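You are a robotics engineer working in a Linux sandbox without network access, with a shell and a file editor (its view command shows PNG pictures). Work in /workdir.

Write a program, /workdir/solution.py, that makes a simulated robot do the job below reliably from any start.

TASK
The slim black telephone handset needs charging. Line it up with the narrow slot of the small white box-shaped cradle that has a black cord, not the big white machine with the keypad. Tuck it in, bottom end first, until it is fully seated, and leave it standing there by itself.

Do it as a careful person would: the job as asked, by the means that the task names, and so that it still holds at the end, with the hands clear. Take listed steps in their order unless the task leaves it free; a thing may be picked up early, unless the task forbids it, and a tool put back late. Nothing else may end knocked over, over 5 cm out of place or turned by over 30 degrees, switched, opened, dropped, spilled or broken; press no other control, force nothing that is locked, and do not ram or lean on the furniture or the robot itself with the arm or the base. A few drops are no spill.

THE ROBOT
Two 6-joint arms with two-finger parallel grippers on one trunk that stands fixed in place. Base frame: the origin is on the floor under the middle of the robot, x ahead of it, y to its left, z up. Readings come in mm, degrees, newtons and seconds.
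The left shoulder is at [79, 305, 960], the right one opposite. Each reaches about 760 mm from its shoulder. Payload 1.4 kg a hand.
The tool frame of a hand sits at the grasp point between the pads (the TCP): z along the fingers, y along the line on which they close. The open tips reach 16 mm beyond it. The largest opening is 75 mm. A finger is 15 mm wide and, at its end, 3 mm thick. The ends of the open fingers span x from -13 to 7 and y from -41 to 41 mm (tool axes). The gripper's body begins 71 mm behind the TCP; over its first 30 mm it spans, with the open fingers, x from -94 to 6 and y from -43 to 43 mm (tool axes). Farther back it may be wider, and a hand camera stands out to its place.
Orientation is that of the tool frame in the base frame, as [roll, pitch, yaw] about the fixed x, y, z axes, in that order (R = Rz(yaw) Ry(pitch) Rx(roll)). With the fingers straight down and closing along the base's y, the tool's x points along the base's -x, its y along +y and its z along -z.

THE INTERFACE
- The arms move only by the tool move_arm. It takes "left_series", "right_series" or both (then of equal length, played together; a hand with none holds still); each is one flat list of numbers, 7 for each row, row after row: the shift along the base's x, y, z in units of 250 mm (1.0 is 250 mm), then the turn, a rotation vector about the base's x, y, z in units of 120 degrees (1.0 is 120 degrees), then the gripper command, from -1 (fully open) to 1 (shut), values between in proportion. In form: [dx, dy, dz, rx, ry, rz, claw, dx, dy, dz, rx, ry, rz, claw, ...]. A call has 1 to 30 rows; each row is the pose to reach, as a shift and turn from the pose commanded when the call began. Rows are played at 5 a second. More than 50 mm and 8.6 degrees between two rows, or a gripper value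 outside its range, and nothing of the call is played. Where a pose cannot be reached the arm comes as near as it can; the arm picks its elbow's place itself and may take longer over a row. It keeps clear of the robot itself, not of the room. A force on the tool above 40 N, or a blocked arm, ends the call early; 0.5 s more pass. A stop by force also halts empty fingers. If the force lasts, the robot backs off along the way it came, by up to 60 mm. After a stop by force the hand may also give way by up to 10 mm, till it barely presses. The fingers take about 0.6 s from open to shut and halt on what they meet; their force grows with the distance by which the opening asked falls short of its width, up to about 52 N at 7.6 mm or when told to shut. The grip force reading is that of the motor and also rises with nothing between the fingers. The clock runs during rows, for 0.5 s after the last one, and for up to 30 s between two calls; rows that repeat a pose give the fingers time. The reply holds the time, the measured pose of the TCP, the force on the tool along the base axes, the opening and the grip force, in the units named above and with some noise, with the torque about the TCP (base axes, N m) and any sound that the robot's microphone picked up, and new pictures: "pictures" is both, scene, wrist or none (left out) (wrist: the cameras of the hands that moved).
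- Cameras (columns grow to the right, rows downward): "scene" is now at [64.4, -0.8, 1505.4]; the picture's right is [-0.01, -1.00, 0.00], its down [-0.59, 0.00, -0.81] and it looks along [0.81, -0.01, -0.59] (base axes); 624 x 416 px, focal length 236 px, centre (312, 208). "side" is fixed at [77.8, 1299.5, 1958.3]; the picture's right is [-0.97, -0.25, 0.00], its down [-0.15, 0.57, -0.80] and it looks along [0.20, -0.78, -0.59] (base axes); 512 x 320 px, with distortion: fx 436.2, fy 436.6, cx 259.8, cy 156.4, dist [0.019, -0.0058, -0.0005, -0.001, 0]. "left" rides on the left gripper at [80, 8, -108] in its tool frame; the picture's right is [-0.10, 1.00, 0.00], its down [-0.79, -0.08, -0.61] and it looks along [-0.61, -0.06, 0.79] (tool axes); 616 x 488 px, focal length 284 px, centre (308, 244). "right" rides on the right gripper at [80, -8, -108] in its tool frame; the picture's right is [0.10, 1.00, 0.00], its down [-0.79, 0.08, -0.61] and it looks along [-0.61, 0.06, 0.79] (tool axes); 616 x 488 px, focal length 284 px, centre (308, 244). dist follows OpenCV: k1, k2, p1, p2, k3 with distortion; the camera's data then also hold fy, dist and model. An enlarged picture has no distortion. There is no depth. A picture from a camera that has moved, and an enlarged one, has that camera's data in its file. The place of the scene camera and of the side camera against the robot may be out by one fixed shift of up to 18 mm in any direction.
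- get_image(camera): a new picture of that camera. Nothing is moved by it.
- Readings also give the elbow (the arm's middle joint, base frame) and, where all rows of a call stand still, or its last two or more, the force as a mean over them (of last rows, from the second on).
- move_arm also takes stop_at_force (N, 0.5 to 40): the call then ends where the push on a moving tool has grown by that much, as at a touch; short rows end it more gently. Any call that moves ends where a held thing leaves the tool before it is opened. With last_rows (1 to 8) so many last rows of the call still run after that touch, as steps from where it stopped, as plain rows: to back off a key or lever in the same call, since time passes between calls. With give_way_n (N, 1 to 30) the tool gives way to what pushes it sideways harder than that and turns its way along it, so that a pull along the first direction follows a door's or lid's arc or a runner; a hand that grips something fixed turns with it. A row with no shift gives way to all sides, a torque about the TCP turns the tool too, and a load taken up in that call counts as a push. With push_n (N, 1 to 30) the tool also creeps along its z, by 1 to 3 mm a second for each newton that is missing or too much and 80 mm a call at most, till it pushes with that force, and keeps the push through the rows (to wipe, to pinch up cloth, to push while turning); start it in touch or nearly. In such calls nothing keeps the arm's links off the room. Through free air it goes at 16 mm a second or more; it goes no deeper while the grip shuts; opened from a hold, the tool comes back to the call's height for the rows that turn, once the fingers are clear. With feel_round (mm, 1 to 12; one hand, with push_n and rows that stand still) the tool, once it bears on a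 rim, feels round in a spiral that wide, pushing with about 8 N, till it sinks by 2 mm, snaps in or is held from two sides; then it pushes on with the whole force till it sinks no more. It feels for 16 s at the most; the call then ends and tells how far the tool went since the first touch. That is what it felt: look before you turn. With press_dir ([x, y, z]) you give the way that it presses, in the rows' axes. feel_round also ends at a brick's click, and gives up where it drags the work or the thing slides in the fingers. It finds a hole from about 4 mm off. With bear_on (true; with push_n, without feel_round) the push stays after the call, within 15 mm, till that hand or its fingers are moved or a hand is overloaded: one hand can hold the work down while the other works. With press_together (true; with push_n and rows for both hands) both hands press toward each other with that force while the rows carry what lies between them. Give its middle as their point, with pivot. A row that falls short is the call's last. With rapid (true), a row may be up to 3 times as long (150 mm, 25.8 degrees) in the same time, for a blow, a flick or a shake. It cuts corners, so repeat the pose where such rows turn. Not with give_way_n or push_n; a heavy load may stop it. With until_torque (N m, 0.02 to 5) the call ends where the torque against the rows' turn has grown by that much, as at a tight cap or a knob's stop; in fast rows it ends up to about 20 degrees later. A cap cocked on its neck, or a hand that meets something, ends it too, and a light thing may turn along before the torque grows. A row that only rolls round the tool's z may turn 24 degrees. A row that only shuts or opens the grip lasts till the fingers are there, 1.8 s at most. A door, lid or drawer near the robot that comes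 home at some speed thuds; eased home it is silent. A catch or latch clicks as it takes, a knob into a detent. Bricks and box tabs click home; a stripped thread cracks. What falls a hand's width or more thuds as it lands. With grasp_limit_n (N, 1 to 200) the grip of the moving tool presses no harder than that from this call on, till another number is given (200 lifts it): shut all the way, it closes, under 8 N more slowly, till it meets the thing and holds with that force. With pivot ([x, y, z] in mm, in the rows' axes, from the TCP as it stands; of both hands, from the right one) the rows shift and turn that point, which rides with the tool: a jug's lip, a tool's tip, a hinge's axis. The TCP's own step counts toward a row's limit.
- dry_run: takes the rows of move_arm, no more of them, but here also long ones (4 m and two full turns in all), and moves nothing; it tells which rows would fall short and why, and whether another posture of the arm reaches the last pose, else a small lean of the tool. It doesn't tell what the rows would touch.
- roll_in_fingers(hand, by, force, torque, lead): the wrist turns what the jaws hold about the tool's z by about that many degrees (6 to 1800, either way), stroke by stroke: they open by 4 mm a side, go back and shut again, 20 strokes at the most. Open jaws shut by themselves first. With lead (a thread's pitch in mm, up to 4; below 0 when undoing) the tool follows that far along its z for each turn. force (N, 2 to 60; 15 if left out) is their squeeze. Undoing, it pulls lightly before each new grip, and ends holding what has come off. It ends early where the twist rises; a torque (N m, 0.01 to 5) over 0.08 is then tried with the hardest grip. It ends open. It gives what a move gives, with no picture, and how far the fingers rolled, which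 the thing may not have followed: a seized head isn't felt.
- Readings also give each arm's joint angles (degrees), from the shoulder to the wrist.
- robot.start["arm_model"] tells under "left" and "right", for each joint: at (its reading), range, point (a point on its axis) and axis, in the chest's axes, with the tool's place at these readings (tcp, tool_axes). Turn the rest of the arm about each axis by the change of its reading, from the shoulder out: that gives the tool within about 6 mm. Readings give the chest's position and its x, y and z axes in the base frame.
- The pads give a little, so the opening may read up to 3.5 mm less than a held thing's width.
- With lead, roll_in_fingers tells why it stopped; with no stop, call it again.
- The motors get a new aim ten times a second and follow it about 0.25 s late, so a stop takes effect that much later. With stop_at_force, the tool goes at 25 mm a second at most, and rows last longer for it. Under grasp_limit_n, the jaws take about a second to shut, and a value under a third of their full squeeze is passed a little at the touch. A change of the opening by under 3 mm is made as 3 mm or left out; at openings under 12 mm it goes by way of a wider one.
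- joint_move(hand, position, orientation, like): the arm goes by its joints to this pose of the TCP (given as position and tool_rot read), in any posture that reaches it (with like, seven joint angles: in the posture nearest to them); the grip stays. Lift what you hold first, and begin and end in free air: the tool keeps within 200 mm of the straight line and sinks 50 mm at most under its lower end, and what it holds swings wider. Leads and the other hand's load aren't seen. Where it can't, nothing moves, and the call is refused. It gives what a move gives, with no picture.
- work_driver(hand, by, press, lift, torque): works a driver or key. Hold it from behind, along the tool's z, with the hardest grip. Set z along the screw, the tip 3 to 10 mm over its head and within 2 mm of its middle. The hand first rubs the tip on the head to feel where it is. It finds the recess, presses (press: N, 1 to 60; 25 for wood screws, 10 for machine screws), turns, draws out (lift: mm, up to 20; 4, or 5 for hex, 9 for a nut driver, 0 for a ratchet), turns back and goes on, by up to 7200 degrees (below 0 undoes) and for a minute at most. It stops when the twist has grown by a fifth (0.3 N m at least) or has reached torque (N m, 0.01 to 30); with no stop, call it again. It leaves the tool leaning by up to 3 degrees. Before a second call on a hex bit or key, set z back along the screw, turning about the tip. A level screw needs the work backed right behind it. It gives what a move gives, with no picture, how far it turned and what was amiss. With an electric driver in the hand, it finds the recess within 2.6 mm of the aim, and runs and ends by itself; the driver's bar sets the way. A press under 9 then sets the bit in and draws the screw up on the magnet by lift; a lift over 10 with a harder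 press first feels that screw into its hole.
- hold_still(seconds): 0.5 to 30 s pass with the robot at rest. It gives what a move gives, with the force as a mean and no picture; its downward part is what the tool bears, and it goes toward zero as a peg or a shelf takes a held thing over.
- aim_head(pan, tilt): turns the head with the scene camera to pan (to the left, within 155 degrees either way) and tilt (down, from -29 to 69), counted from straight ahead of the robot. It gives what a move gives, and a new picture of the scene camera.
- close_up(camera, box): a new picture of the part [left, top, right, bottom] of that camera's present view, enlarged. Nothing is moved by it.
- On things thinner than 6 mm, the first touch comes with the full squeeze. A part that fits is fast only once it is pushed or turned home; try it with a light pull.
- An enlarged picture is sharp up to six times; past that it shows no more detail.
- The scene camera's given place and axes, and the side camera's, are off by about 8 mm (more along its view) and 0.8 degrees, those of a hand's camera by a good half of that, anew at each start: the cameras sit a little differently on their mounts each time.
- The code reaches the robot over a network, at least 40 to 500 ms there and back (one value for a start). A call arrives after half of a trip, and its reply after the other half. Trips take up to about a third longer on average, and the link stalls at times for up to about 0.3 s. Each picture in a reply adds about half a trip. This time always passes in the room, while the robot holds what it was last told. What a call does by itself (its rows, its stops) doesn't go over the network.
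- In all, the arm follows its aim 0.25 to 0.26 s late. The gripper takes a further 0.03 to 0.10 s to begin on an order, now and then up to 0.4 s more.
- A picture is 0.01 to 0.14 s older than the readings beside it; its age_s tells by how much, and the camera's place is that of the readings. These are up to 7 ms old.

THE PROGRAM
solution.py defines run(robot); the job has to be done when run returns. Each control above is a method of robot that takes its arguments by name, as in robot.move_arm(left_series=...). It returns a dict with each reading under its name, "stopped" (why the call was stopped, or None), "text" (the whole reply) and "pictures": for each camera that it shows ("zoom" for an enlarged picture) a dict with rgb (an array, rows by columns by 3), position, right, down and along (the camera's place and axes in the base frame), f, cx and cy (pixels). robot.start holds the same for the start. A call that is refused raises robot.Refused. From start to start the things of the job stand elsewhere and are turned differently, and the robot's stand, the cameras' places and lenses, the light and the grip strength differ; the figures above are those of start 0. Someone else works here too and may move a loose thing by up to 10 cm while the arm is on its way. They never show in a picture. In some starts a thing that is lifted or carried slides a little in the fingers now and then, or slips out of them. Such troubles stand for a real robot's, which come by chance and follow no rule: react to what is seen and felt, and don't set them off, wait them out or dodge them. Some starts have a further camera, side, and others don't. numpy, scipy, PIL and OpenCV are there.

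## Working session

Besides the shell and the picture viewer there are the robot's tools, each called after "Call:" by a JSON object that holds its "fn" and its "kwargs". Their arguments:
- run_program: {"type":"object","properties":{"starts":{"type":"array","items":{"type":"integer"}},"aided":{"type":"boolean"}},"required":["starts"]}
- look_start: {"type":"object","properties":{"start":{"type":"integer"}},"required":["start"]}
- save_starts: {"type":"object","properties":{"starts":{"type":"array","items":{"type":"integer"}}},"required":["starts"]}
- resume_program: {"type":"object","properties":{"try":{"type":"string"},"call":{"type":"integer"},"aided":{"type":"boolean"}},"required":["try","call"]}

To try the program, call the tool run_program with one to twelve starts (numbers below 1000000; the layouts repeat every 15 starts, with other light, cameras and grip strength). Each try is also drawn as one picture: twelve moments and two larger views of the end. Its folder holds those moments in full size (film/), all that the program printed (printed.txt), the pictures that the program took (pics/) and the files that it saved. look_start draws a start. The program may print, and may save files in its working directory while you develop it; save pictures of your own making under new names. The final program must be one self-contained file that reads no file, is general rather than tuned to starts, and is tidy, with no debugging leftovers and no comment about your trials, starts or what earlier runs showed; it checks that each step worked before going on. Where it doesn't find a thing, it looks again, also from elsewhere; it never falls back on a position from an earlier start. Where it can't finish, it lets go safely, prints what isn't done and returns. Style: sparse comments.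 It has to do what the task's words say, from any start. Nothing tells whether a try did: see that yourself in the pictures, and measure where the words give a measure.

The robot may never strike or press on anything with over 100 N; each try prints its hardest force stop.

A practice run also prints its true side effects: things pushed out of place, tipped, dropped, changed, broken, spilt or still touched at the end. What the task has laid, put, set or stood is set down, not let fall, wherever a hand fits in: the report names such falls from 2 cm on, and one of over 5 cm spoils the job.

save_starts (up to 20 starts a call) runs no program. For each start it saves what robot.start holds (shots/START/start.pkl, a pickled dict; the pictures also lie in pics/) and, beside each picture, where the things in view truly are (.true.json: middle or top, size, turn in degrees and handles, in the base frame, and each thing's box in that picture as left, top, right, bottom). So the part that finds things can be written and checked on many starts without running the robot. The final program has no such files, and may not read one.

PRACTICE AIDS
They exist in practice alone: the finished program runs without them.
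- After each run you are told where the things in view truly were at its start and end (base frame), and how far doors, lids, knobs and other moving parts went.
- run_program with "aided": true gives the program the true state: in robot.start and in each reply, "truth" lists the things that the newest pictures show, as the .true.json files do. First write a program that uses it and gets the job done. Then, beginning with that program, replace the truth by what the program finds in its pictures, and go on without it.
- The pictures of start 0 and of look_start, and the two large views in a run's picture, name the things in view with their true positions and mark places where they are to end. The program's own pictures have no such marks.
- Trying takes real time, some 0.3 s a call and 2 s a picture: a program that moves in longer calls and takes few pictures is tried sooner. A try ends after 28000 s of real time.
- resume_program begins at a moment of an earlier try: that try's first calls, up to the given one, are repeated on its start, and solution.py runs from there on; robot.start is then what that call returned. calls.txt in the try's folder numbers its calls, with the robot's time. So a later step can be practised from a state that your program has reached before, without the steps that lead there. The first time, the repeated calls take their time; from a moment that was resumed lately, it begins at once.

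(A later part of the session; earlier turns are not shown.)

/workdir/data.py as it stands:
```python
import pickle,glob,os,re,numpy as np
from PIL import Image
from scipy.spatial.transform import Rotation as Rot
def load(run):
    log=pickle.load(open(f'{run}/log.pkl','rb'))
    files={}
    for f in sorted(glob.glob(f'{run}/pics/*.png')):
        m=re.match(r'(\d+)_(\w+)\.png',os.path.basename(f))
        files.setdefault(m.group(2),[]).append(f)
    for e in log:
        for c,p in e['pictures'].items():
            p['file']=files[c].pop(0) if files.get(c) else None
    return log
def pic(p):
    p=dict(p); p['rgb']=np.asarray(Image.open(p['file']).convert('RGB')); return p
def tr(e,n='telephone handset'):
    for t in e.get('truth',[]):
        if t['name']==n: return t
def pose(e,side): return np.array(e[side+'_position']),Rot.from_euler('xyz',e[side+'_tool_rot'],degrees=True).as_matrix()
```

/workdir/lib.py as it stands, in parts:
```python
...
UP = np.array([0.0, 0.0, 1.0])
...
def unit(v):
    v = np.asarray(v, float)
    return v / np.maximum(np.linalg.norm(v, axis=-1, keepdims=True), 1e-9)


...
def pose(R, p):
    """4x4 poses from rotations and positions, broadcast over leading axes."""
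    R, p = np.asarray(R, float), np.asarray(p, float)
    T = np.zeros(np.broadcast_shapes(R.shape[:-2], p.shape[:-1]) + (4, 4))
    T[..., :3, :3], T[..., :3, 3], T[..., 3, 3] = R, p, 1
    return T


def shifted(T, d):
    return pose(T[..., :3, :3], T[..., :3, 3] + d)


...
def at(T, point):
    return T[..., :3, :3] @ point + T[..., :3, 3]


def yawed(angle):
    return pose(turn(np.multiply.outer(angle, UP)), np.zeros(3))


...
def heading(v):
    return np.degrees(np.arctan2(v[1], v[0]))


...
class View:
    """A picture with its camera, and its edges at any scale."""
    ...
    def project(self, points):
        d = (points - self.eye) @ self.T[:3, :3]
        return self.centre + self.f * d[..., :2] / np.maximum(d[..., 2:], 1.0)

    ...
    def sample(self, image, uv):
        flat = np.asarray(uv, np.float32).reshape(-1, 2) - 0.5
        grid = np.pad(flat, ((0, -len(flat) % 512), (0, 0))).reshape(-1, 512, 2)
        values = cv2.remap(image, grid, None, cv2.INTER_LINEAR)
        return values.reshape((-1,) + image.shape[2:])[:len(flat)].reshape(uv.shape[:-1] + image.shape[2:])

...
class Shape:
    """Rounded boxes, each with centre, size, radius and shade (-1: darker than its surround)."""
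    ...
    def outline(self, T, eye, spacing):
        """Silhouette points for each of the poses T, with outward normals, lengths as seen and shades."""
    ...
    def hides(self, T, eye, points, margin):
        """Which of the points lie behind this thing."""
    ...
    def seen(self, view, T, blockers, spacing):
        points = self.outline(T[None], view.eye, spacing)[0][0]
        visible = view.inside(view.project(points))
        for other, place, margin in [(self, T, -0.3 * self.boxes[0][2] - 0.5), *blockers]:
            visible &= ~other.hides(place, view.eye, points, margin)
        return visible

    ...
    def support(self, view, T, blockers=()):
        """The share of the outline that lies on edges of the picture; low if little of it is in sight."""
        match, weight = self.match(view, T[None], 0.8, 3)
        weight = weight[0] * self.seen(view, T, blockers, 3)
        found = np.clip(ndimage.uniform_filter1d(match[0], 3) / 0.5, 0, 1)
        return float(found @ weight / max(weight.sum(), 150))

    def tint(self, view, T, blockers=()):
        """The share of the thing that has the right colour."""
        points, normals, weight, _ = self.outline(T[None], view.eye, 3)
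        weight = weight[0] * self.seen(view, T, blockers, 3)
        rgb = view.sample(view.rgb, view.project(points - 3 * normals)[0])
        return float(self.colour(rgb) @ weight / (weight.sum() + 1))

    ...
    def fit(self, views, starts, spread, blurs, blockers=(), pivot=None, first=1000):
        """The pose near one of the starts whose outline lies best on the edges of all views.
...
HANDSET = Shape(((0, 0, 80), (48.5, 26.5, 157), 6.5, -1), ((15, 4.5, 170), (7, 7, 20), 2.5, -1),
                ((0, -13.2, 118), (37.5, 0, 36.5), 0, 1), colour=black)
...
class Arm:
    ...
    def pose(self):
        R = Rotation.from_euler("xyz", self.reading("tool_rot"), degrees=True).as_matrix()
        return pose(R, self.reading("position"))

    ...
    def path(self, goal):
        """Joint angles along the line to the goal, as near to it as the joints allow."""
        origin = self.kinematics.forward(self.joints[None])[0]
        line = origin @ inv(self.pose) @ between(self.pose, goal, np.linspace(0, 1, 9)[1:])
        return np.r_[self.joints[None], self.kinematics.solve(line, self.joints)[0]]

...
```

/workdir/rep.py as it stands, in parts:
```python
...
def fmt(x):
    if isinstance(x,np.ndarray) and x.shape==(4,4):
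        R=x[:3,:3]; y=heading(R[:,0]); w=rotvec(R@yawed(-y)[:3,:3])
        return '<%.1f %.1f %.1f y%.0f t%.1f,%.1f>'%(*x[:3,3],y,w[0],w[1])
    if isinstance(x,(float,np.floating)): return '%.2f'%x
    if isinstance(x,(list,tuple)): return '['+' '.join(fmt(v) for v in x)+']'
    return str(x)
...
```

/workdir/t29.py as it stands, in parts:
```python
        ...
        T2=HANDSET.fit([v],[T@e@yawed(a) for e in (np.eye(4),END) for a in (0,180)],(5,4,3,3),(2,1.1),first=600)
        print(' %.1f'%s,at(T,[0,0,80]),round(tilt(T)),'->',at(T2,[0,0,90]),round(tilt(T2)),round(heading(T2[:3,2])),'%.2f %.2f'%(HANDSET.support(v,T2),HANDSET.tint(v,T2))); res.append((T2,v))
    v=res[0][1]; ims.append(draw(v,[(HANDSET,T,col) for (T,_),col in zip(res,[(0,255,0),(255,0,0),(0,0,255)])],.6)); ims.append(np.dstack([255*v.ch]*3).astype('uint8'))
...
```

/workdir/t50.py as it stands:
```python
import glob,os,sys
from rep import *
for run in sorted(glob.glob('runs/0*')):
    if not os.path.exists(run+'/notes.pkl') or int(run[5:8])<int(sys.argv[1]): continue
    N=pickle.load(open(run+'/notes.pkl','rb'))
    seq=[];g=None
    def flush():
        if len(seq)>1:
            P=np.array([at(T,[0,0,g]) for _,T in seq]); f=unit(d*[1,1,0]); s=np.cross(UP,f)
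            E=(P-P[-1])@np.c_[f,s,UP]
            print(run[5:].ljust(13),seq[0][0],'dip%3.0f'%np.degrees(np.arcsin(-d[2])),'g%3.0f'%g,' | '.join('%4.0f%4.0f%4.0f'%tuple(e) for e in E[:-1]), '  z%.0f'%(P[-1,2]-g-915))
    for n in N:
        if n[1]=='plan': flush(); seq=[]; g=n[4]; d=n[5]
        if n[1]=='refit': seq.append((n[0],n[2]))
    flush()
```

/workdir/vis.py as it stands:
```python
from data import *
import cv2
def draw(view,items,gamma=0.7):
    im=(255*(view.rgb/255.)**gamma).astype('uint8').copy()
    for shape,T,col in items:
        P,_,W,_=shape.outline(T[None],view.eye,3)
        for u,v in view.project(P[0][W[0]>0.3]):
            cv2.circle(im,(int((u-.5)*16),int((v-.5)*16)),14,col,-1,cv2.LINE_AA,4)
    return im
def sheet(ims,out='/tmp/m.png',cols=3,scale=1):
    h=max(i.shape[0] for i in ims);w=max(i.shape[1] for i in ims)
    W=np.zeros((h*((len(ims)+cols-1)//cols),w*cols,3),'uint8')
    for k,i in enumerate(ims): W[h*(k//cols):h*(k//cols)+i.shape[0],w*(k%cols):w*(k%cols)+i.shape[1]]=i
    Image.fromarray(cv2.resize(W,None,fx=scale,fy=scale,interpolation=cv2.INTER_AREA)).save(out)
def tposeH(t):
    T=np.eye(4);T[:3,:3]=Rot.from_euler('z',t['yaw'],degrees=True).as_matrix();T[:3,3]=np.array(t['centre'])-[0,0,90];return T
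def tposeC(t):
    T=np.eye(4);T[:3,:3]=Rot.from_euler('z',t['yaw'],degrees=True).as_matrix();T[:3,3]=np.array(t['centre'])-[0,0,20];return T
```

```bash
cd /workdir && sed -i "s/g=n\[4\]; d=n\[5\]/g=n[4] if np.ndim(n[4])==0 else n[4][2,3] if np.ndim(n[4])==2 else n[4][2]; d=n[5] if np.ndim(n[5])==1 else None/" t50.py && sed -i "s/if len(seq)>1:/if len(seq)>1 and d is not None:/" t50.py && python3 t50.py 12 2>&1 | tail -80
```

```text
Traceback (most recent call last):
  File "/workdir/t50.py", line 13, in <module>
    if n[1]=='plan': flush(); seq=[]; g=n[4] if np.ndim(n[4])==0 else n[4][2,3] if np.ndim(n[4])==2 else n[4][2]; d=n[5] if np.ndim(n[5])==1 else None
                                                        ~^^^
IndexError: tuple index out of range
```

```bash
cd /workdir && python3 - <<'E'
import glob,os,pickle
from rep import *
for r in ('010','012','014','015','017','018','019','020','021','023','024'):
    for run in sorted(glob.glob(f'runs/{r}_*'))[:1]:
        if os.path.exists(run+'/notes.pkl'):
            N=pickle.load(open(run+'/notes.pkl','rb'))
            print(run,len(glob.glob(f'runs/{r}_*')),[fmt(n) for n in N if n[1]=='plan'][:1])
E
```

```text
runs/010_start35 6 ['[5 plan right [0.00 180.00 30.82 15.00]]']
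runs/012_start45 6 ['[7 plan right [0.00 180.00 31.19 30.00]]']
runs/014_start45 6 ['[14 plan right True <604.6 -155.2 927.0 y180 t0.0,0.0> 180 30 24.09]']
runs/015_start100 12 ['[14 plan right True <612.0 -216.8 927.0 y-0 t0.0,0.0> 0 6 21.44]']
runs/017_start103 10 ['[14 plan 1 0 <553.5 -176.1 927.0 y179 t0.0,0.0> [99.9  0.  32.4] [ 0.7  0.6 -0.3] 25.00 25.00]']
runs/018_start103 10 ['[14 plan 1 0 <553.4 -176.0 927.0 y179 t0.0,0.0> [85.6  0.  27.8] [ 0.7  0.6 -0.3] 25.00 25.00]']
runs/019_start108 8 ['[16 plan 1 <551.0 -227.4 927.0 y179 t0.0,0.0> 93.80 [ 0.2  0.9 -0.2] -10 17.72 0.00 0.00 33.20]']
runs/020_start100 7 ['[15 plan 1 <612.1 -216.8 927.0 y-0 t0.0,0.0> 90.00 [ 0.6  0.7 -0.3] 0 1.33 0.50 0.00 15.29]']
runs/021_start100 3 ['[25 plan 1 <612.0 -216.8 927.0 y180 t0.0,0.0> 93.80 [ 0.7  0.6 -0.2] 10 6.00 0.00 0.00 21.48]']
runs/023_start302 2 ['[14 plan 0 <557.1 -64.6 927.0 y-0 t0.0,0.0> 90.00 [ 0.9 -0.3 -0.3] 0 0.00 0.55 0.00 14.01]']
runs/024_start103 8 ['[14 plan 1 <554.4 -176.5 927.0 y180 t0.0,0.0> 90.00 [ 0.7  0.6 -0.3] 0 0.00 1.00 0.00 14.45]']
```

```bash
cd /workdir && cat > t50.py <<'E'
import glob,os,sys
from rep import *
out=[]
for run in sorted(glob.glob('runs/0*')):
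    if not os.path.exists(run+'/notes.pkl') or int(run[5:8])<int(sys.argv[1]): continue
    N=pickle.load(open(run+'/notes.pkl','rb')); L=load(run)
    seq=[]
    def flush():
        if len(seq)>1:
            i=seq[-1][0]; side=list(L[i]['pictures'])[0]
            def tool(i):
                e=[e for e in L[:i+1] if side+'_position' in e][-1]
                return pose(Rotation.from_euler('xyz',e[side+'_tool_rot'],degrees=True).as_matrix(),e[side+'_position'])
            d=tool(i)[:3,2]; g=100
            P=np.array([at(T,[0,0,g]) for _,T in seq]); f=unit(d*[1,1,0]); s=np.cross(UP,f)
            E=(P-P[-1])@np.c_[f,s,UP]
            print(run[5:].ljust(13),'%3d'%seq[0][0],'dip%3.0f'%np.degrees(np.arcsin(-d[2])),'W' if abs(seq[0][1][:3,0]@f)<.7 else 'F',' |'.join('%4.0f%4.0f%4.0f'%tuple(e) for e in E[:-1]), '  z%.0f'%(P[-1,2]-g-915))
            out.append((run,side,[(i,T,tool(i)) for i,T in seq],sv))
    for n in N:
        if n[1]=='plan': flush(); seq=[]
        if n[1]=='survey': flush(); seq=[]; sv=n[2]
        if n[1]=='refit': seq.append((n[0],n[2]))
    flush()
pickle.dump(out,open('/tmp/refits.pkl','wb'))
E
python3 t50.py 15 2>&1 | tail -100
```

```text
015_start108   18 dip 12 W    2  -1  -3 |   1  -0  -2 |   0   0  -0   z3
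015_start108   58 dip 29 F    6  -4  -6 |   4  -3   1 |   2  -1   1   z5
015_start109   26 dip 30 F   14  -9  -0 |   7  -4   1 |   3  -2   1   z14
015_start110   19 dip  6 F   -1   4   3 |  -5   4  -1 |   1  -1   2   z30
015_start111   18 dip 30 F   12  -6   3 |   5  -1   2 |   4  -1   2   z20
016_start200   18 dip  6 F   -1   3   1 |  -3   3  -3 |  -2  -0  -3   z32
016_start201   19 dip 30 F   12  -5   6 |   6  -1   2 |   2  -0   0   z20
016_start202   17 dip 30 W    4  -0  -0 |   1  -0   0 |   0   0  -0   z12
016_start202   55 dip  1 F   23   3   3 |  10   1   0   z18
016_start203   17 dip 12 F    5  -1  -2 |  10  -2   2 |   2   1   3   z-2
016_start203   41 dip 11 F    1  -2  -3 |  15  -1   2 |   2  -1   1   z-1
016_start204   17 dip 30 F    2   6   3 |   6   3   0 |   0   1  -1   z18
016_start205   18 dip  6 F    7  -6   2 |   4  -4   2 |   2  -1   2   z-3
016_start206   17 dip  6 W    0  -1  -5 |  -1   2  -3 |  -0   2  -1   z-3
016_start206   56 dip  6 F   17  16 -11 | -16   3  -8 |   1   1  -0   z1
016_start207   17 dip 30 F   21   1 -25 |   8  -1  -6   z16
016_start208   17 dip 18 F   -3   9  -4 |   2   5  -1 |  -1   4  -0   z-7
016_start209   19 dip 18 F   -7   2 -11 |  16   3   1 |   5   1   2   z-23
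016_start210   18 dip 31 F    8  -3  -2 |   6  -3   2 |   5  -3   2   z13
016_start211   19 dip  6 F  -12  -4 -15 | -14  -5 -16 | -14  -2 -15 |   4  -2   3   z27
017_start103   17 dip 19 F   -3  10 -12 |   3   7  -9 |  -1   5  -9 |  -1   0 -10   z-1
017_start107   17 dip 18 F   12  -1   7 |   9  -4   3 |   3  -3   1   z20
017_start202   17 dip -6 F    6   2   2   z15
017_start202   35 dip -6 F    5  -0   3   z13
017_start202   55 dip -6 F   11   3   4   z13
017_start202   75 dip -6 F    1  -1   1   z15
017_start202   96 dip -6 F   -2  -1   1   z13
017_start202  116 dip -6 F    4  -2   3   z14
017_start202  136 dip -6 F    2   1   1   z15
017_start202  155 dip -6 F    8   3   1 |   4   2   0 |   1  -0   1   z15
017_start203   17 dip 11 F    4  -2  -2 |   8  -2   3 |   1  -0   0   z-1
017_start203   43 dip 12 F    4   1  -3 |   8  -1  -0   z0
017_start206   17 dip  6 W    2  -0  -5 |  -1   0  -3 |  -0  -0  -1   z-2
017_start206   55 dip -6 F  -16 -15  -2 |  11  -3   4 |   3  -1   1   z3
017_start208   17 dip 18 F   -1   6  -3 |   3   3  -1 |  -0   2  -0   z-7
017_start45    18 dip 29 F  -11  -3 -17 | -16  -2 -12 |  -8  -2  -5   z26
017_start45    55 dip 29 F    5   1  -6 |   0   1  -3 |   4   1   3   z18
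017_start56    17 dip  6 W   -1  -2  -5 |  -2  -2  -3 |  -1   0  -2   z-4
017_start67    17 dip  0 F  -10  -4  -6 |  10   1  -1   z10
017_start71    17 dip  0 W    2  -2  -4 |  -6  -3  -3 |  -4   0  -0   z1
017_start71    56 dip -0 F  -11  -3 -10 | -10  -4 -10 |   3  -0  -2 | -10  -1 -11   z11
017_start71    84 dip  0 F  -20  -5 -12 |  -6  -2 -10 |   7   1  -1   z13
018_start103   17 dip 18 F    2  10   1 |   2   6   3 |  -1   4   2   z-12
018_start103   52 dip 19 F   10   5  -7 |   6  -0  -5   z-5
018_start202   17 dip -6 F  -28  -6 -10 |   4   1   3 |   4   1   5   z14
018_start203   17 dip 18 F   24  -2  -4 |   7  -2  -2 |   2  -1  -3   z4
018_start35    18 dip 12 F    2   7   2 |  13   9   7 |   5   2   2   z26
018_start45    18 dip 24 F   12   5   0 |   8   5  -1 |   3   7  -4 |  -1   2  -3   z15
018_start51    19 dip 30 F    2  -1  12 |   5   2  11 |  -6   6   4 |  -5   2 -10   z14
018_start52    18 dip -6 F    3   1   4 |   7   1   5 |  -2   1  -3   z4
018_start52    44 dip  0 F   -1   2  -4 |  16   3   6 |  -3   4  -5   z10
018_start56    17 dip 12 W    2  -0  -4 |  -1  -2  -2 |  -1   0  -2   z-5
018_start56    56 dip  6 F   -1  -6   2 |  -3  -4   1 |   7  -1   4   z6
018_start67    19 dip 30 W    9  -4  -4 |   5  -1  -2   z15
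018_start67    59 dip 18 F    9  -2   8 |  -0   0   4 |   3  -0   7   z2
018_start71    17 dip 30 F   -1  -2  -1 |   6  -3   0 |   1   2   0   z6
018_start71    60 dip 12 F    1  -7  -5 |   3  -5  -1 |   0  -2  -3   z3
019_start108   19 dip 12 F   -1  -8  -1 |  -0  -4  -1 |   4  -2   5   z3
019_start202   17 dip  6 F   -2  -7  -5 |  -0  -3  -4 |  -2  -2  -3   z21
019_start206   17 dip 12 W    1  -1  -3 |   1   1  -1 |   1   1   2   z-3
019_start206   59 dip 30 F   -3  -2  -3 |   1  -2   3 |  -2  -1   7 |  -2  -2  -5   z-7
019_start45    18 dip 30 F   12   2   0 |   5   3   2 |   0   1   0   z11
019_start45    50 dip 28 F   12   4  16 |   6   3  17 |   4   4  12 |   2   3   2   z-4
019_start45    85 dip 29 F   11   7   6 |   8   5   8 |   3   2   9 |  -2   2  -1   z6
019_start45   119 dip 30 F   11   3   7 |   6   1   8 |   3  -0   8   z5
019_start45   150 dip 30 F   10   4   7 |   9   3   8 |   1   1   7   z6
019_start52    17 dip  6 F    6  -5   0 |   9  -1   4 |   1   0   1   z13
019_start56    17 dip 30 F   -1  -2   6 |  -1  -2   8 |  -3  -0   8   z1
019_start56    62 dip 30 F   -2  -3  10 |   1  -2  18 |  -2  -2  22 |  -2  -3   8   z-23
019_start67    19 dip  0 F    3  -4 -26 |   8  -1   4 |   1   2  -3 | -11  -0 -17   z10
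019_start71    17 dip 29 F   -4  -1  -3 |  -3  -2  -2 |   1  -0   2   z6
019_start71    60 dip 30 F    4  -1  -7 |   6   0  -3   z0
020_start100   18 dip 18 F  -34 -13  -2 |  -2  -2   4 |  -4  -0   5   z-5
020_start103   17 dip 18 F    2   3   1 |   2   0   3 |  -3  -1   2   z-12
020_start104   19 dip 18 F   -5   5 -11 |  -3   2  -6 |  -1   1  -3   z-10
020_start109   19 dip 18 F   11  -7   4 |   9  -1   4 |   5  -0   3   z13
020_start111   17 dip 12 F    7  -6  13 |   2  -0   9 |  -2  -0   5   z17
020_start45    18 dip 18 F    8  -2  10 |   6  -1   9 |  -0  -3   6 |  -1  -0 -16   z7
021_start100   28 dip 12 F    1  -9  -8 |  -1  -3  -6 |   3   0   2   z9
021_start102   27 dip 18 F    5   1   2 |   4   3   5 |  -1  -0   4   z8
021_start107   64 dip 18 F   13  -1   5 |   6  -1  -1 |   2  -1  -3   z23
023_start302   17 dip 18 F   11   1  19 |   8  -0  18 |  -4  -1   5   z-0
023_start311   17 dip 18 W   -1  -4  -6 |   0  -2  -3 |  -1  -1  -2   z3
023_start311   57 dip 18 F   13  -1   3 |   4  -1   8 |  -0  -1   7   z-5
024_start103   17 dip 18 F    5   4   2 |   3   1   4 |   1   0   5   z-14
024_start103   55 dip 18 F    2   8   9 |  -1   6   8 |   0   2  11 |   2  -1   8   z-20
024_start302   17 dip 18 F   14   3  16 |   5  -0  12 |   1  -2   5   z3
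024_start302   53 dip 18 F   10   1  19 |   8   0  18 |  -5  -1   4   z0
024_start306   17 dip 18 F   13  -1  23 |  45  13  27 |   7   6  -6 |  -5   2 -18   z8
024_start306   45 dip 18 F   14  -7  17 |  21   0  17 |   1  -1  -8 |   1  -2 -32   z13
024_start306   86 dip 12 F   22   0  55 |  25   4  55 |   1   2  40 |  -1  -1  17   z-20
024_start311   17 dip  6 W    2  -1  -3 |   1  -2  -0 |   1   1   2   z1
024_start311   59 dip 24 F   -3  -5  -8 |   1  -3  -5 |   5  -3  -1 |  -1  -4  -8   z3
024_start51    17 dip 24 F    6  -5  10 |  14   0   8 |  -1   3   3   z18
024_start56    17 dip 11 W    2  -1  -2 |   2  -2   1 |  -0   0   1   z-7
024_start56    57 dip 18 F    3   5   2 |  -1   4  -2 |  -1   2   1   z-1
024_start56    94 dip 12 F    2   5  -9 |   2   7 -11 |   5   3  -6   z9
024_start67    17 dip  6 F    6  -2   1 |   6   4   1 |  11   1   7 |   4   2  -1   z4
024_start71    17 dip 24 F   -2  -1  -3 |  -1   1  -2 |  -0   0  -1   z7
024_start71    60 dip 24 F   -6   0  -6 |  -5   1  -1 |  -5   2   1   z-4
```

```bash
cd /workdir && cat > t51.py <<'E'
import sys
from rep import *
D=pickle.load(open('/tmp/refits.pkl','rb'))
PALM2=Shape(((-44,0,-79),(100,86,44),0,0),((-44,0,-140),(64,64,80),0,0))
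def contrast(view,T,bl):
    points,normals,weight,shade=HANDSET.outline(T[None],view.eye,3)
    weight=weight[0]*HANDSET.seen(view,T,bl,3)*(shade[0]<0)
    a,b=(np.log(view.sample(view.rgb,view.project(points+s*normals)[0])+10) for s in (-1.5,1.5))
    return float(np.minimum(abs(b-a).max(1),1)@weight/(weight.sum()+1))
for run,side,seq,sv in D:
    if run[5:] not in sys.argv[1:]: continue
    L=load(run); print(run)
    for i,T0,tool in seq:
        v=View(pic(L[i]['pictures'][side])); bl=[(PALM2,tool,2)]; g=np.array([0,0,100.])
        f=unit(tool[:3,2]*[1,1,0]); B=np.c_[f,np.cross(UP,f),UP]
        base=shifted(sv,at(T0,g)-at(sv,g)); sight=unit(at(base,g)-v.eye)
        rows=[]
        for d in (-35,-18,0,18):
            for a in (0,180):
                T=HANDSET.fit([v],[shifted(base,d*sight)@yawed(a)],(12,12,3,5),(3,1.5,.8),bl,g,3000)
                rows.append('%4.0f%4.0f%4.0f y%3.0f s%.2f c%.2f'%(*((at(T,g)-at(sv,g))@B),(heading(T[:3,0])-heading(sv[:3,0])+90)%180-90,HANDSET.support(v,T,bl),contrast(v,T,bl)))
        print(i,' |'.join(rows[:4])); print('  ',' |'.join(rows[4:]))
E
time python3 t51.py 024_start306 020_start100
```

```text
runs/020_start100
18  -25  -3  -6 y  5 s0.99 c0.81 | -27  -3  -5 y  8 s0.88 c0.69 |  -9  -1  -4 y  3 s1.00 c0.84 | -11   1  -4 y  8 s0.88 c0.76
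     -4   1  -4 y  5 s1.00 c0.89 |  -8   1  -3 y  8 s0.87 c0.74 |  14   4  -2 y  3 s1.00 c0.87 |  24   7  -4 y -1 s0.95 c0.74
20   -1   6  -1 y  2 s0.95 c0.87 |  -4   6  -1 y  2 s0.84 c0.75 |   4   7   1 y  1 s0.96 c0.90 |  -3   6  -1 y  2 s0.86 c0.75
      4   7   1 y  1 s0.96 c0.90 |   9   7   3 y -0 s0.85 c0.75 |   9   7   3 y -0 s0.96 c0.88 |   9   7   3 y -1 s0.85 c0.76
22   -4   7 -12 y -1 s1.00 c0.96 |  -4   7 -12 y -1 s1.00 c0.96 |  -4   7  -6 y -2 s1.00 c0.95 |  -4   7  -6 y -2 s1.00 c0.95
     -4   8   1 y -3 s1.00 c0.95 |  -4   8   1 y -2 s1.00 c0.95 |  -4   8   5 y -1 s1.00 c0.95 |  -1   8   8 y -3 s1.00 c0.95
24   -4   8 -10 y -2 s0.92 c0.99 |  -4   8 -10 y -3 s0.92 c0.99 |  -4   8 -10 y -2 s0.92 c0.99 |  -4   8  -6 y -0 s0.92 c0.99
     -4   9   0 y  0 s0.92 c0.99 |  -4   9  -3 y  1 s0.91 c0.99 |  -3   9   0 y -1 s0.91 c0.99 |  -2   9   3 y -4 s1.00 c0.99
runs/024_start306
17   43   3  33 y -2 s1.00 c0.79 |  35   3  30 y  1 s0.86 c0.80 |  43   3  33 y -2 s1.00 c0.79 |  42   3  31 y -1 s0.87 c0.78
     45   4  33 y -2 s1.00 c0.79 |  43   3  31 y -1 s0.87 c0.78 |  53   4  35 y -3 s0.98 c0.79 |  51   4  33 y -2 s0.88 c0.77
19   38  10  29 y -2 s0.93 c0.69 |  69  17  36 y  2 s0.97 c0.68 |  46  11  32 y -3 s0.92 c0.72 |  70  17  36 y  2 s0.97 c0.68
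     46  11  32 y -3 s0.92 c0.73 |  81  19  42 y  1 s0.98 c0.67 |  75  18  43 y  3 s0.90 c0.58 |  84  19  41 y  0 s0.97 c0.66
21   29  10   8 y -0 s0.69 c0.95 |  29  10   8 y -1 s0.70 c0.95 |  29  10  19 y  0 s0.70 c0.95 |  29  10  19 y  0 s0.70 c0.95
     36  12   8 y  3 s0.77 c0.66 |  36  12   8 y  3 s0.77 c0.66 |  42  12  10 y -1 s0.80 c0.77 |  42  12  10 y -1 s0.78 c0.78
24   19   6 -22 y -1 s0.79 c0.86 |  19   6 -22 y -1 s0.79 c0.86 |  18   7  -5 y  1 s0.80 c0.86 |  18   7  -5 y  1 s0.80 c0.86
     18   7   2 y  2 s0.78 c0.86 |  18   7   2 y  2 s0.78 c0.86 |  27   7  -4 y -4 s0.96 c0.68 |  27   7   3 y -5 s0.96 c0.69
26   16   3   9 y -2 s0.92 c0.81 |  16   3   9 y -2 s0.91 c0.81 |  29   6   8 y -3 s0.91 c0.68 |  29   6   8 y -3 s0.91 c0.68
     31   6   7 y -4 s0.93 c0.70 |  30   6   7 y -4 s0.92 c0.70 |  30   6   7 y -4 s0.92 c0.70 |  47   7   3 y-11 s0.89 c0.69
runs/024_start306
45   40   2  31 y -1 s1.00 c0.78 |  40   2  30 y  1 s0.91 c0.74 |  47   2  33 y -2 s0.99 c0.76 |  40   2  30 y -0 s0.92 c0.73
     48   2  33 y -2 s0.99 c0.76 |  41   2  30 y -0 s0.92 c0.73 |  53   3  34 y -2 s0.88 c0.71 |  88   5  39 y-10 s0.91 c0.70
48   25   6  23 y -0 s0.95 c0.81 |  18   4  21 y -0 s0.94 c0.76 |  33   6  27 y -3 s0.96 c0.80 |  65  15  36 y  4 s0.98 c0.69
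     33   6  26 y -3 s0.96 c0.81 |  70  15  34 y  2 s0.98 c0.65 |  50   9  33 y -4 s0.93 c0.70 |  81  16  38 y -2 s0.98 c0.66
50   20   7  13 y -0 s0.86 c0.87 |  20   7  13 y -0 s0.86 c0.87 |  18   6  17 y -4 s0.85 c0.84 |  18   6  17 y -4 s0.85 c0.84
     21   7  12 y -1 s0.87 c0.87 |  21   7  12 y -1 s0.87 c0.87 |  49  13   1 y -1 s0.88 c0.66 |  52  13   3 y -2 s0.80 c0.60
52   18   4  -8 y -2 s0.89 c0.88 |  19   4 -24 y -2 s0.89 c0.89 |  19   4 -18 y -1 s0.90 c0.89 |  19   4 -18 y -1 s0.90 c0.89
     19   5 -10 y  1 s0.89 c0.91 |  19   5 -10 y  1 s0.89 c0.91 |  18   4 -11 y -4 s0.90 c0.90 |  18   4 -11 y -4 s0.90 c0.90
55   20   7  26 y -2 s0.96 c0.79 |  20   7  26 y -2 s0.97 c0.79 |  22   8  17 y  1 s0.72 c0.80 |  22   8  17 y  1 s0.72 c0.80
     23   7  21 y  0 s0.60 c0.73 |  23   7  21 y  0 s0.59 c0.73 |  20  11  26 y 11 s0.96 c0.79 |  20  11  26 y 11 s0.98 c0.79
runs/024_start306
86   39   5  34 y -0 s0.98 c0.76 |  42   5  34 y  1 s0.90 c0.68 |  48   6  37 y -1 s0.99 c0.78 |  42   5  35 y  0 s0.90 c0.67
     53   6  38 y -2 s0.99 c0.78 |  43   5  35 y  0 s0.90 c0.68 |  56   6  39 y -2 s0.99 c0.79 |  50   6  37 y -1 s0.91 c0.67
88   34   9  30 y -1 s0.89 c0.70 |  33   8  29 y -1 s0.89 c0.60 |  39   9  32 y -2 s0.91 c0.72 |  36   9  31 y -1 s0.90 c0.60
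     44   9  34 y -4 s0.91 c0.72 |  35   8  30 y -0 s0.89 c0.60 |  48  10  36 y -5 s0.90 c0.72 |  69  15  46 y -1 s0.90 c0.64
91   16   7  25 y -4 s0.81 c0.87 |  16   7  25 y -4 s0.81 c0.87 |  27  10  16 y -2 s0.91 c0.61 |  17   8  11 y -0 s0.81 c0.86
     17   9  34 y  4 s0.79 c0.86 |  17   9  34 y  4 s0.79 c0.86 |  27  12  30 y  5 s0.86 c0.60 |  27  12  26 y  5 s0.87 c0.61
93   16   5   8 y  0 s0.96 c0.94 |  16   5   8 y  0 s0.96 c0.94 |  16   4  11 y -3 s0.93 c0.97 |  16   4  11 y -3 s0.93 c0.97
     17   6   8 y  4 s0.92 c0.96 |  17   6   8 y  4 s0.92 c0.96 |  17   6   1 y  4 s0.94 c0.96 |  17   6   1 y  4 s0.94 c0.96
95   16   6  -4 y  2 s0.88 c0.88 |  16   6  -4 y  2 s0.88 c0.88 |  17   5  -7 y -2 s0.91 c0.90 |  17   5  -7 y -2 s0.91 c0.90
     16   5  -2 y -2 s0.88 c0.90 |  16   5  -2 y -2 s0.88 c0.90 |  24   5  10 y -6 s0.97 c0.84 |  22   5  11 y -4 s0.98 c0.83
real	0m37.878s
user	0m37.954s
sys	0m0.504s
```

```bash
cd /workdir && cat > t52.py <<'E'
import sys
from rep import *
D=pickle.load(open('/tmp/refits.pkl','rb'))
PALM2=Shape(((-44,0,-79),(100,86,44),0,0),((-44,0,-140),(64,64,80),0,0))
def contrast(view,T,bl,d=1.5):
    points,normals,weight,shade=HANDSET.outline(T[None],view.eye,3)
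    weight=weight[0]*HANDSET.seen(view,T,bl,3)*(shade[0]<0)
    a,b=(np.log(view.sample(view.rgb,view.project(points+s*normals)[0])+10) for s in (-d,d))
    return float(np.minimum(abs(b-a).max(1),1)@weight/(weight.sum()+1))
part=int(sys.argv[1]); res=[]
for run,side,seq,sv in [d for d in D if int(d[0][5:8])>=17][part::2]:
    L=load(run); H=sv; S=[]
    for i,T0,tool in seq:
        v=View(pic(L[i]['pictures'][side])); bl=[(PALM2,tool,2)]; g=np.array([0,0,100.])
        aim=at(H,g); sight=unit(aim-v.eye); C=[]
        for d in (0*UP,sight,-sight,UP,-UP):
            for a in (0,180):
                T=HANDSET.fit([v],[shifted(H,20*d)@yawed(a)],(12,12,3,5),(3,1.5,.8),bl,g,3000)
                C.append((T,HANDSET.support(v,T,bl),HANDSET.tint(v,T,bl),contrast(v,T,bl),contrast(v,T,bl,.8)))
        T=max(C,key=lambda c:c[1]+2*c[3])[0]
        ch=at(T,g)-aim; hid=PALM2.hides(tool,v.eye,at(H,180*UP)[None],2)[0]
        if hid: ch[2]=0
        H=shifted(H,ch); S.append((i,T0,tool,C,hid,H))
    res.append((run,side,sv,S))
pickle.dump(res,open(f'/tmp/t52_{part}.pkl','wb'))
E
export OMP_NUM_THREADS=1 OPENBLAS_NUM_THREADS=1; time (python3 t52.py 0 & python3 t52.py 1; wait)
```

```text
real	5m27.128s
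user	10m33.214s
sys	0m3.163s
```

```bash
cd /workdir && cat > t53.py <<'E'
from rep import *
R=sorted(pickle.load(open('/tmp/t52_0.pkl','rb'))+pickle.load(open('/tmp/t52_1.pkl','rb')),key=lambda r:r[0])
g=np.array([0,0,100.])
for name,key in [('old',None),('s+.3t',lambda c:c[1]+.3*c[2]),('s+c',lambda c:c[1]+c[3]),('s+2c',lambda c:c[1]+2*c[3]),('s+4c',lambda c:c[1]+4*c[3]),('s+2c8',lambda c:c[1]+2*c[4]),('s+c8',lambda c:c[1]+c[4]),('s+c+c8',lambda c:c[1]+c[4]+c[3])]:
    J=[];low=0
    for run,side,sv,S in R:
        f=unit(S[-1][2][:3,2]*[1,1,0])
        if abs(sv[:3,0]@f)<.7: continue
        P=np.array([at(T0 if key is None else max(C,key=key)[0],g)@f for i,T0,tool,C,hid,H in S])
        if key: low+=sum(max(C,key=key)[1]*min(max(C,key=key)[2]/.35,1)<.75 for i,T0,tool,C,hid,H in S)
        J+=list(np.diff(P))
    J=np.array(J); print(name,len(J),'mean %.1f sd %.1f'%(J.mean(),J.std()),[(abs(J)>t).sum() for t in (8,12,16,25)],'low',low)
for run,side,sv,S in R:
    f=unit(S[-1][2][:3,2]*[1,1,0]); B=np.c_[f,np.cross(UP,f),UP]
    P=np.array([H[:3,3] for *_,H in S]); E=(P-P[-1])@B
    if abs(E).max()>14 or abs(np.diff(E,axis=0)).max()>10: print(run[5:].ljust(13),'%3d'%S[0][0],' |'.join('%4.0f%4.0f%4.0f%s'%(*e,' h'[int(s[4])]) for e,s in zip(E,S)),' first',(P[0]-sv[:3,3])@B)
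F=np.array([(S[0][5]-sv)[:3,3]@np.c_[unit(S[-1][2][:3,2]*[1,1,0]),np.cross(UP,unit(S[-1][2][:3,2]*[1,1,0])),UP] for run,side,sv,S in R]); print(F.min(0),F.mean(0),F.max(0))
E
python3 t53.py
```

```text
old 211 mean -0.9 sd 7.7 [np.int64(37), np.int64(18), np.int64(11), np.int64(5)] low 0
s+.3t 211 mean -1.3 sd 11.0 [np.int64(53), np.int64(34), np.int64(22), np.int64(13)] low 4
s+c 211 mean -1.3 sd 8.2 [np.int64(50), np.int64(23), np.int64(12), np.int64(5)] low 5
s+2c 211 mean -1.4 sd 7.2 [np.int64(45), np.int64(21), np.int64(9), np.int64(3)] low 10
s+4c 211 mean -1.5 sd 7.2 [np.int64(47), np.int64(23), np.int64(9), np.int64(2)] low 10
s+2c8 211 mean -1.1 sd 7.2 [np.int64(28), np.int64(11), np.int64(6), np.int64(3)] low 8
s+c8 211 mean -1.0 sd 7.3 [np.int64(30), np.int64(10), np.int64(6), np.int64(3)] low 7
s+c+c8 211 mean -1.2 sd 7.2 [np.int64(33), np.int64(12), np.int64(6), np.int64(3)] low 9
017_start107   17   19  -1   5  |   9  -4   0  |   6  -3   0h |   0   0   0h  first [19.3 -5.5 27.4]
017_start206   55  -32 -13  -0  |  -8  -6  -1  |   5  -1   5  |   0   0   0   first [-46.    5.8  -1.9]
017_start45    18   -4  -6  -3  | -15  -6   0  |   0  -3   0h |   0   0   0h  first [18.2  4.  11.3]
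017_start67    17   -8  -3  -2  |  11   0  14  |   0   0   0   first [-5.5 -9.2  3.5]
017_start71    84   -9  -4  -7  |   1  -3  -7  |   2  -1  -7  |   0   0   0   first [-0.8 -3.2  1.3]
018_start202   17  -31  -6 -11  |   4  -0   5  |   1   1   0  |   0   0   0   first [-28.5  14.4   2.5]
018_start203   17   21  -1   0  |   2  -1   0  |   1  -0   0h |   0   0   0h  first [ 9.9 -6.2  0.2]
018_start45    18   14   4   1  |  10   4   0  |   1   3   0h |   2   3   0h |   0   0   0h  first [ 7.4  3.2 15.5]
018_start51    19    5  -3   0  |  12   1   0  |  -1   1   0h |  -2   1   0h |   0   0   0h  first [13.5  6.4 25.9]
018_start71    60   -1  -6 -12  |  18  -4   0  |   2   1   0h |   0   0   0h  first [  1.2 -14.   -2.3]
019_start45    50   10   4  -2  |   7   1   0  |  -3   0   0h |  -1   1   0h |   0   0   0h  first [ 8.4  6.2 11.9]
019_start45   119    8   4  -2  |  10   2   0  |  -0   0   0h |   0   0   0h  first [ 6.4  7.2 12.4]
019_start45    18   12   2  -3  |  11   2   0  |   0   4   0h |   0   0   0h  first [ 8.2  3.6 10.9]
019_start45    85   15   7  -2  |  12   5   0  |   4   6   0h |   1   3   0h |   0   0   0h  first [ 9.4  5.7 12.4]
019_start45   150   12   4  -2  |  12   3   0  |  -1   1   0h |   0   0   0h  first [ 6.4  5.2 12.3]
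019_start67    19   23  -1   9  |  16   1   9  |   4   2  -3  |   5   3   0  |   0   0   0h  first [ 9.1 -6.3  6.6]
020_start100   18    8  -5  -7  |  15  -0   0  |   2   0   0h |   0   0   0h  first [ 3.7  2.5 -3.2]
020_start109   19   17  -7   4  |   5  -2   0  |   4   0   0h |   0   0   0h  first [15.1 -2.7 18.8]
021_start100   28    1  -9  -8  |  16  -2   0  |   1  -1   0h |   0   0   0h  first [ 18.7   0.  -13.2]
021_start102   27  -20  -4  -4  | -21  -2   0  | -26  -6   0h |   0   0   0h  first [38.3 10.6  6. ]
021_start107   64   26  -2   5  |  14  -1   0  |   3  -0   0h |   0   0   0h  first [ 27.9 -13.7  29.3]
023_start302   17   18   1   1  |  14  -1   0  |   6  -0   0h |   0   0   0h  first [ 3.  -3.1 18.8]
024_start302   17   30   2   1  |  20  -2   0  |   2  -0   0h |   0   0   0h  first [14.3 -3.4 20.9]
024_start302   53   28  -0   0  |  22  -1   0  |   4   0   0h |   0   0   0h  first [12.7 -5.2 21.1]
024_start306   86   25   1  -3  |  34   5   0  |  30  10   0h |   0   4   0h |   0   0   0h  first [42.2  5.5 35.2]
024_start306   45    5  -8   3  |   6  -2   0  |  -6  -1   0h |  -4  -5   0h |   0   0   0h  first [31.4  0.9 29.2]
024_start311   59   -6  -5  -5  |   7  -4   0  |   3  -3   0h |   5  -3   0h |   0   0   0h  first [ 18.4 -16.1  -4.3]
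024_start71    17    1  -1  -3  |   7   0   0  |  14  -0   0h |   0   0   0h  first [ 5.3 -5.4  3.8]
[-46.  -24.1 -20.3] [8.1 1.1 6. ] [42.2 23.8 35.2]
```

```bash
cd /workdir && cat > t54.py <<'E'
from rep import *
R=sorted(pickle.load(open('/tmp/t52_0.pkl','rb'))+pickle.load(open('/tmp/t52_1.pkl','rb')),key=lambda r:r[0])
g=np.array([0,0,100.]); key=lambda c:c[1]+2*c[4]; ims=[]
for run,side,sv,S in R:
    f=unit(S[-1][2][:3,2]*[1,1,0])
    P=np.array([(at(max(C,key=key)[0],g)-at(sv,g))@f for i,T0,tool,C,hid,H in S])
    if abs(np.diff(P)).max()>14:
        L=load(run); print(run,[s[0] for s in S],P,[('%.2f %.2f'%(max(s[3],key=key)[1],max(s[3],key=key)[4])) for s in S])
        k=np.argmax(abs(np.diff(P)))
        for i,T0,tool,C,hid,H in S[k:k+2]:
            v=View(pic(L[i]['pictures'][side])); T=max(C,key=key)[0]
            im=(255*(v.rgb/255.)**.65).astype('uint8').copy()
            Q,_,W,_=HANDSET.outline(T[None],v.eye,4)
            for u,w in v.project(Q[0][HANDSET.seen(v,T,(),4)&(W[0]>.3)]): cv2.circle(im,(int((u-.5)*16),int((w-.5)*16)),12,(0,255,0),-1,cv2.LINE_AA,4)
            im=im[:380,190:440].copy(); cv2.putText(im,run[5:]+' %d'%i,(2,370),0,.6,(255,255,0),2); ims.append(im)
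sheet(ims,cols=6,scale=1)
E
python3 t54.py
```

```text
runs/017_start67 [17, 19, 21] [-7.8 13.6  0.9] ['1.00 0.79', '0.91 0.75', '0.94 0.94']
runs/018_start202 [17, 20, 22, 24] [-28.5   7.    4.9   2.7] ['0.93 0.74', '1.00 0.80', '1.00 0.96', '1.00 0.99']
runs/018_start203 [17, 19, 21, 23] [ 12.7  -8.8  -8.3 -10.7] ['1.00 0.98', '0.88 0.97', '1.00 0.99', '1.00 0.99']
runs/020_start100 [18, 20, 22, 24] [20.4 -0.6 -2.2 -4. ] ['1.00 0.74', '0.96 0.87', '1.00 0.94', '0.92 0.97']
runs/021_start102 [27, 29, 31, 33] [-18.5  37.2  32.3  58.5] ['0.97 0.75', '0.91 0.59', '0.95 0.54', '0.95 0.69']
runs/024_start302 [17, 19, 21, 23] [ 14.3   4.3  -9.8 -15.2] ['1.00 0.97', '0.91 0.91', '1.00 0.99', '1.00 0.99']
runs/024_start306 [17, 19, 21, 24, 26] [34.4 33.5 37.7 22.6 25.9] ['0.99 0.67', '0.96 0.71', '0.78 0.80', '0.89 0.75', '0.95 0.75']
```

View /tmp/m.png

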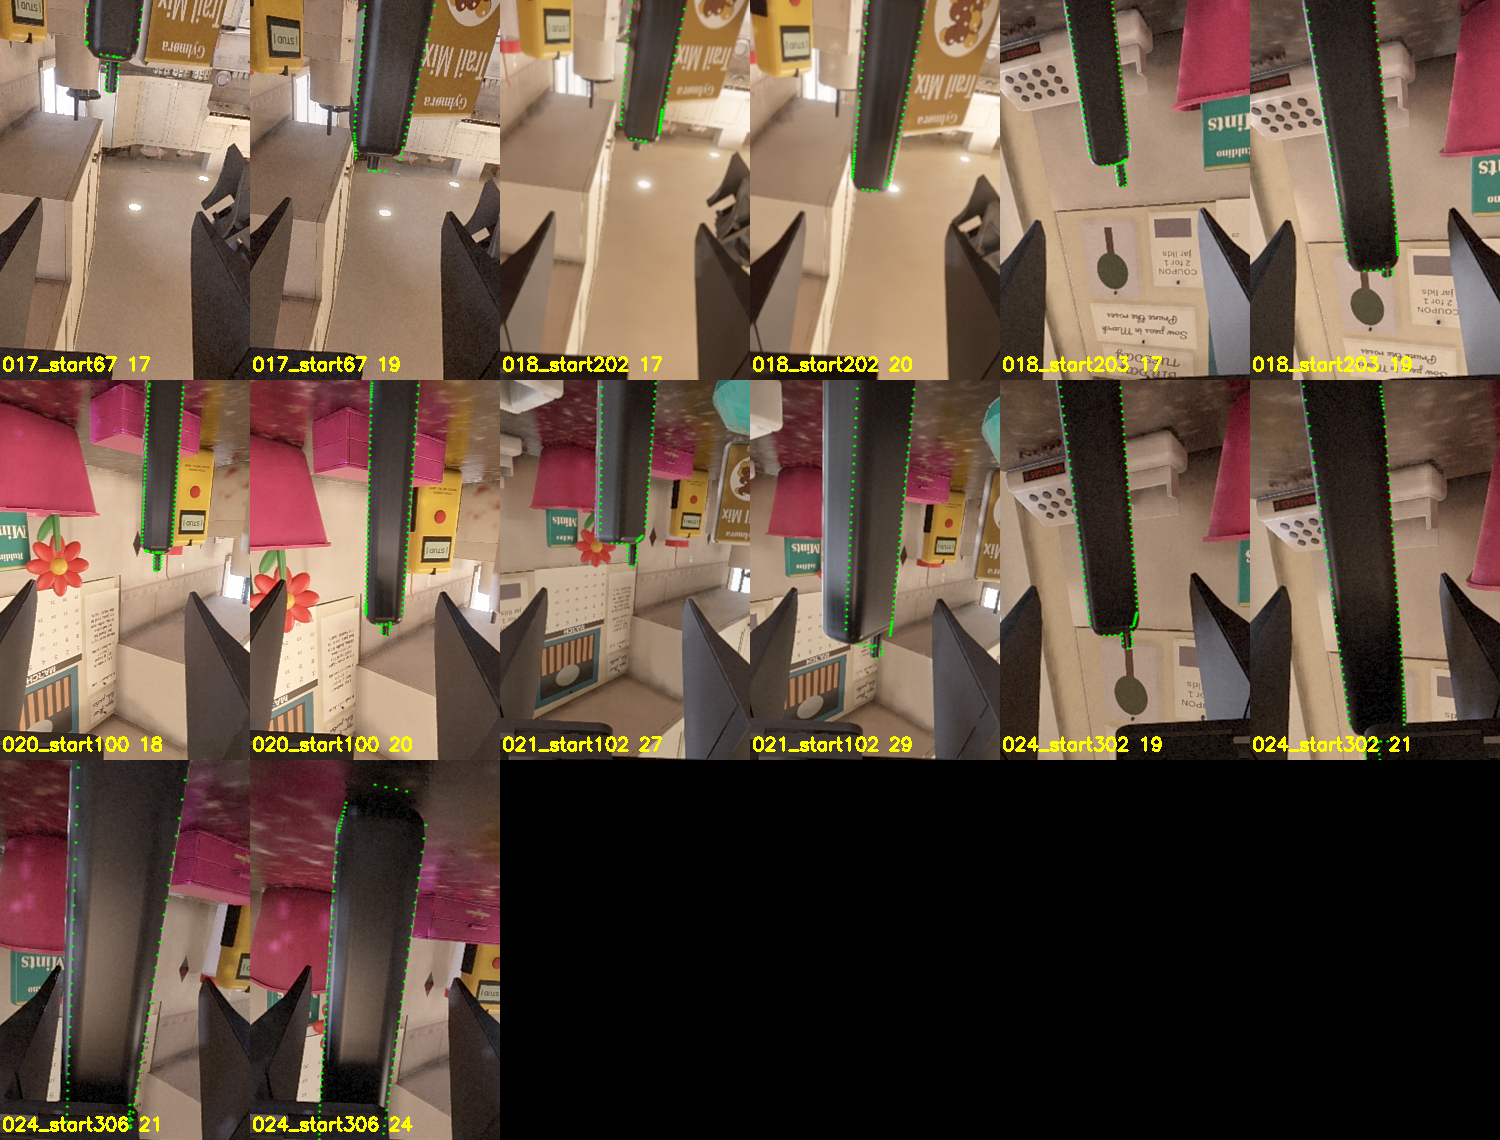

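```bash
cd /workdir && cat > t55.py <<'E'
from rep import *
R=sorted(pickle.load(open('/tmp/t52_0.pkl','rb'))+pickle.load(open('/tmp/t52_1.pkl','rb')),key=lambda r:r[0])
g=np.array([0,0,100.]); key=lambda c:c[1]+2*c[4]; ims=[]
for run,side,sv,S in R:
    for k,(i,T0,tool,C,hid,H) in enumerate(S):
        c=max(C,key=key)
        if c[1]*min(c[2]/.35,1)<.8:
            L=load(run); print(run,i,k,hid,'s%.2f t%.2f c%.2f'%(c[1],c[2],c[4]),'best s%.2f'%max(x[1] for x in C))
            v=View(pic(L[i]['pictures'][side])); T=c[0]
            im=(255*(v.rgb/255.)**.65).astype('uint8').copy()
            Q,_,W,_=HANDSET.outline(T[None],v.eye,4)
            for u,w in v.project(Q[0][HANDSET.seen(v,T,(),4)&(W[0]>.3)]): cv2.circle(im,(int((u-.5)*16),int((w-.5)*16)),12,(0,255,0),-1,cv2.LINE_AA,4)
            im=im[:380,190:440].copy(); cv2.putText(im,run[5:]+' %d'%i,(2,370),0,.6,(255,255,0),2); ims.append(im)
sheet(ims,cols=6,scale=1)
E
python3 t55.py
```

```text
runs/017_start202 19 1 False s0.67 t0.99 c0.88 best s0.85
runs/017_start202 58 1 False s0.70 t0.99 c0.94 best s0.92
runs/017_start202 99 1 False s0.70 t0.97 c0.91 best s0.85
runs/017_start202 139 1 False s0.75 t0.98 c0.89 best s0.87
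runs/017_start202 38 1 False s0.70 t0.99 c0.93 best s0.91
runs/017_start202 79 1 False s0.70 t0.99 c0.95 best s0.80
runs/017_start202 119 1 False s0.72 t0.99 c0.96 best s0.88
runs/017_start202 158 1 False s0.66 t0.98 c0.93 best s0.90
runs/017_start206 55 0 False s0.79 t0.99 c0.98 best s0.84
runs/018_start67 24 2 True s0.77 t1.00 c0.87 best s0.85
runs/024_start306 21 2 True s0.78 t0.86 c0.80 best s0.83
```

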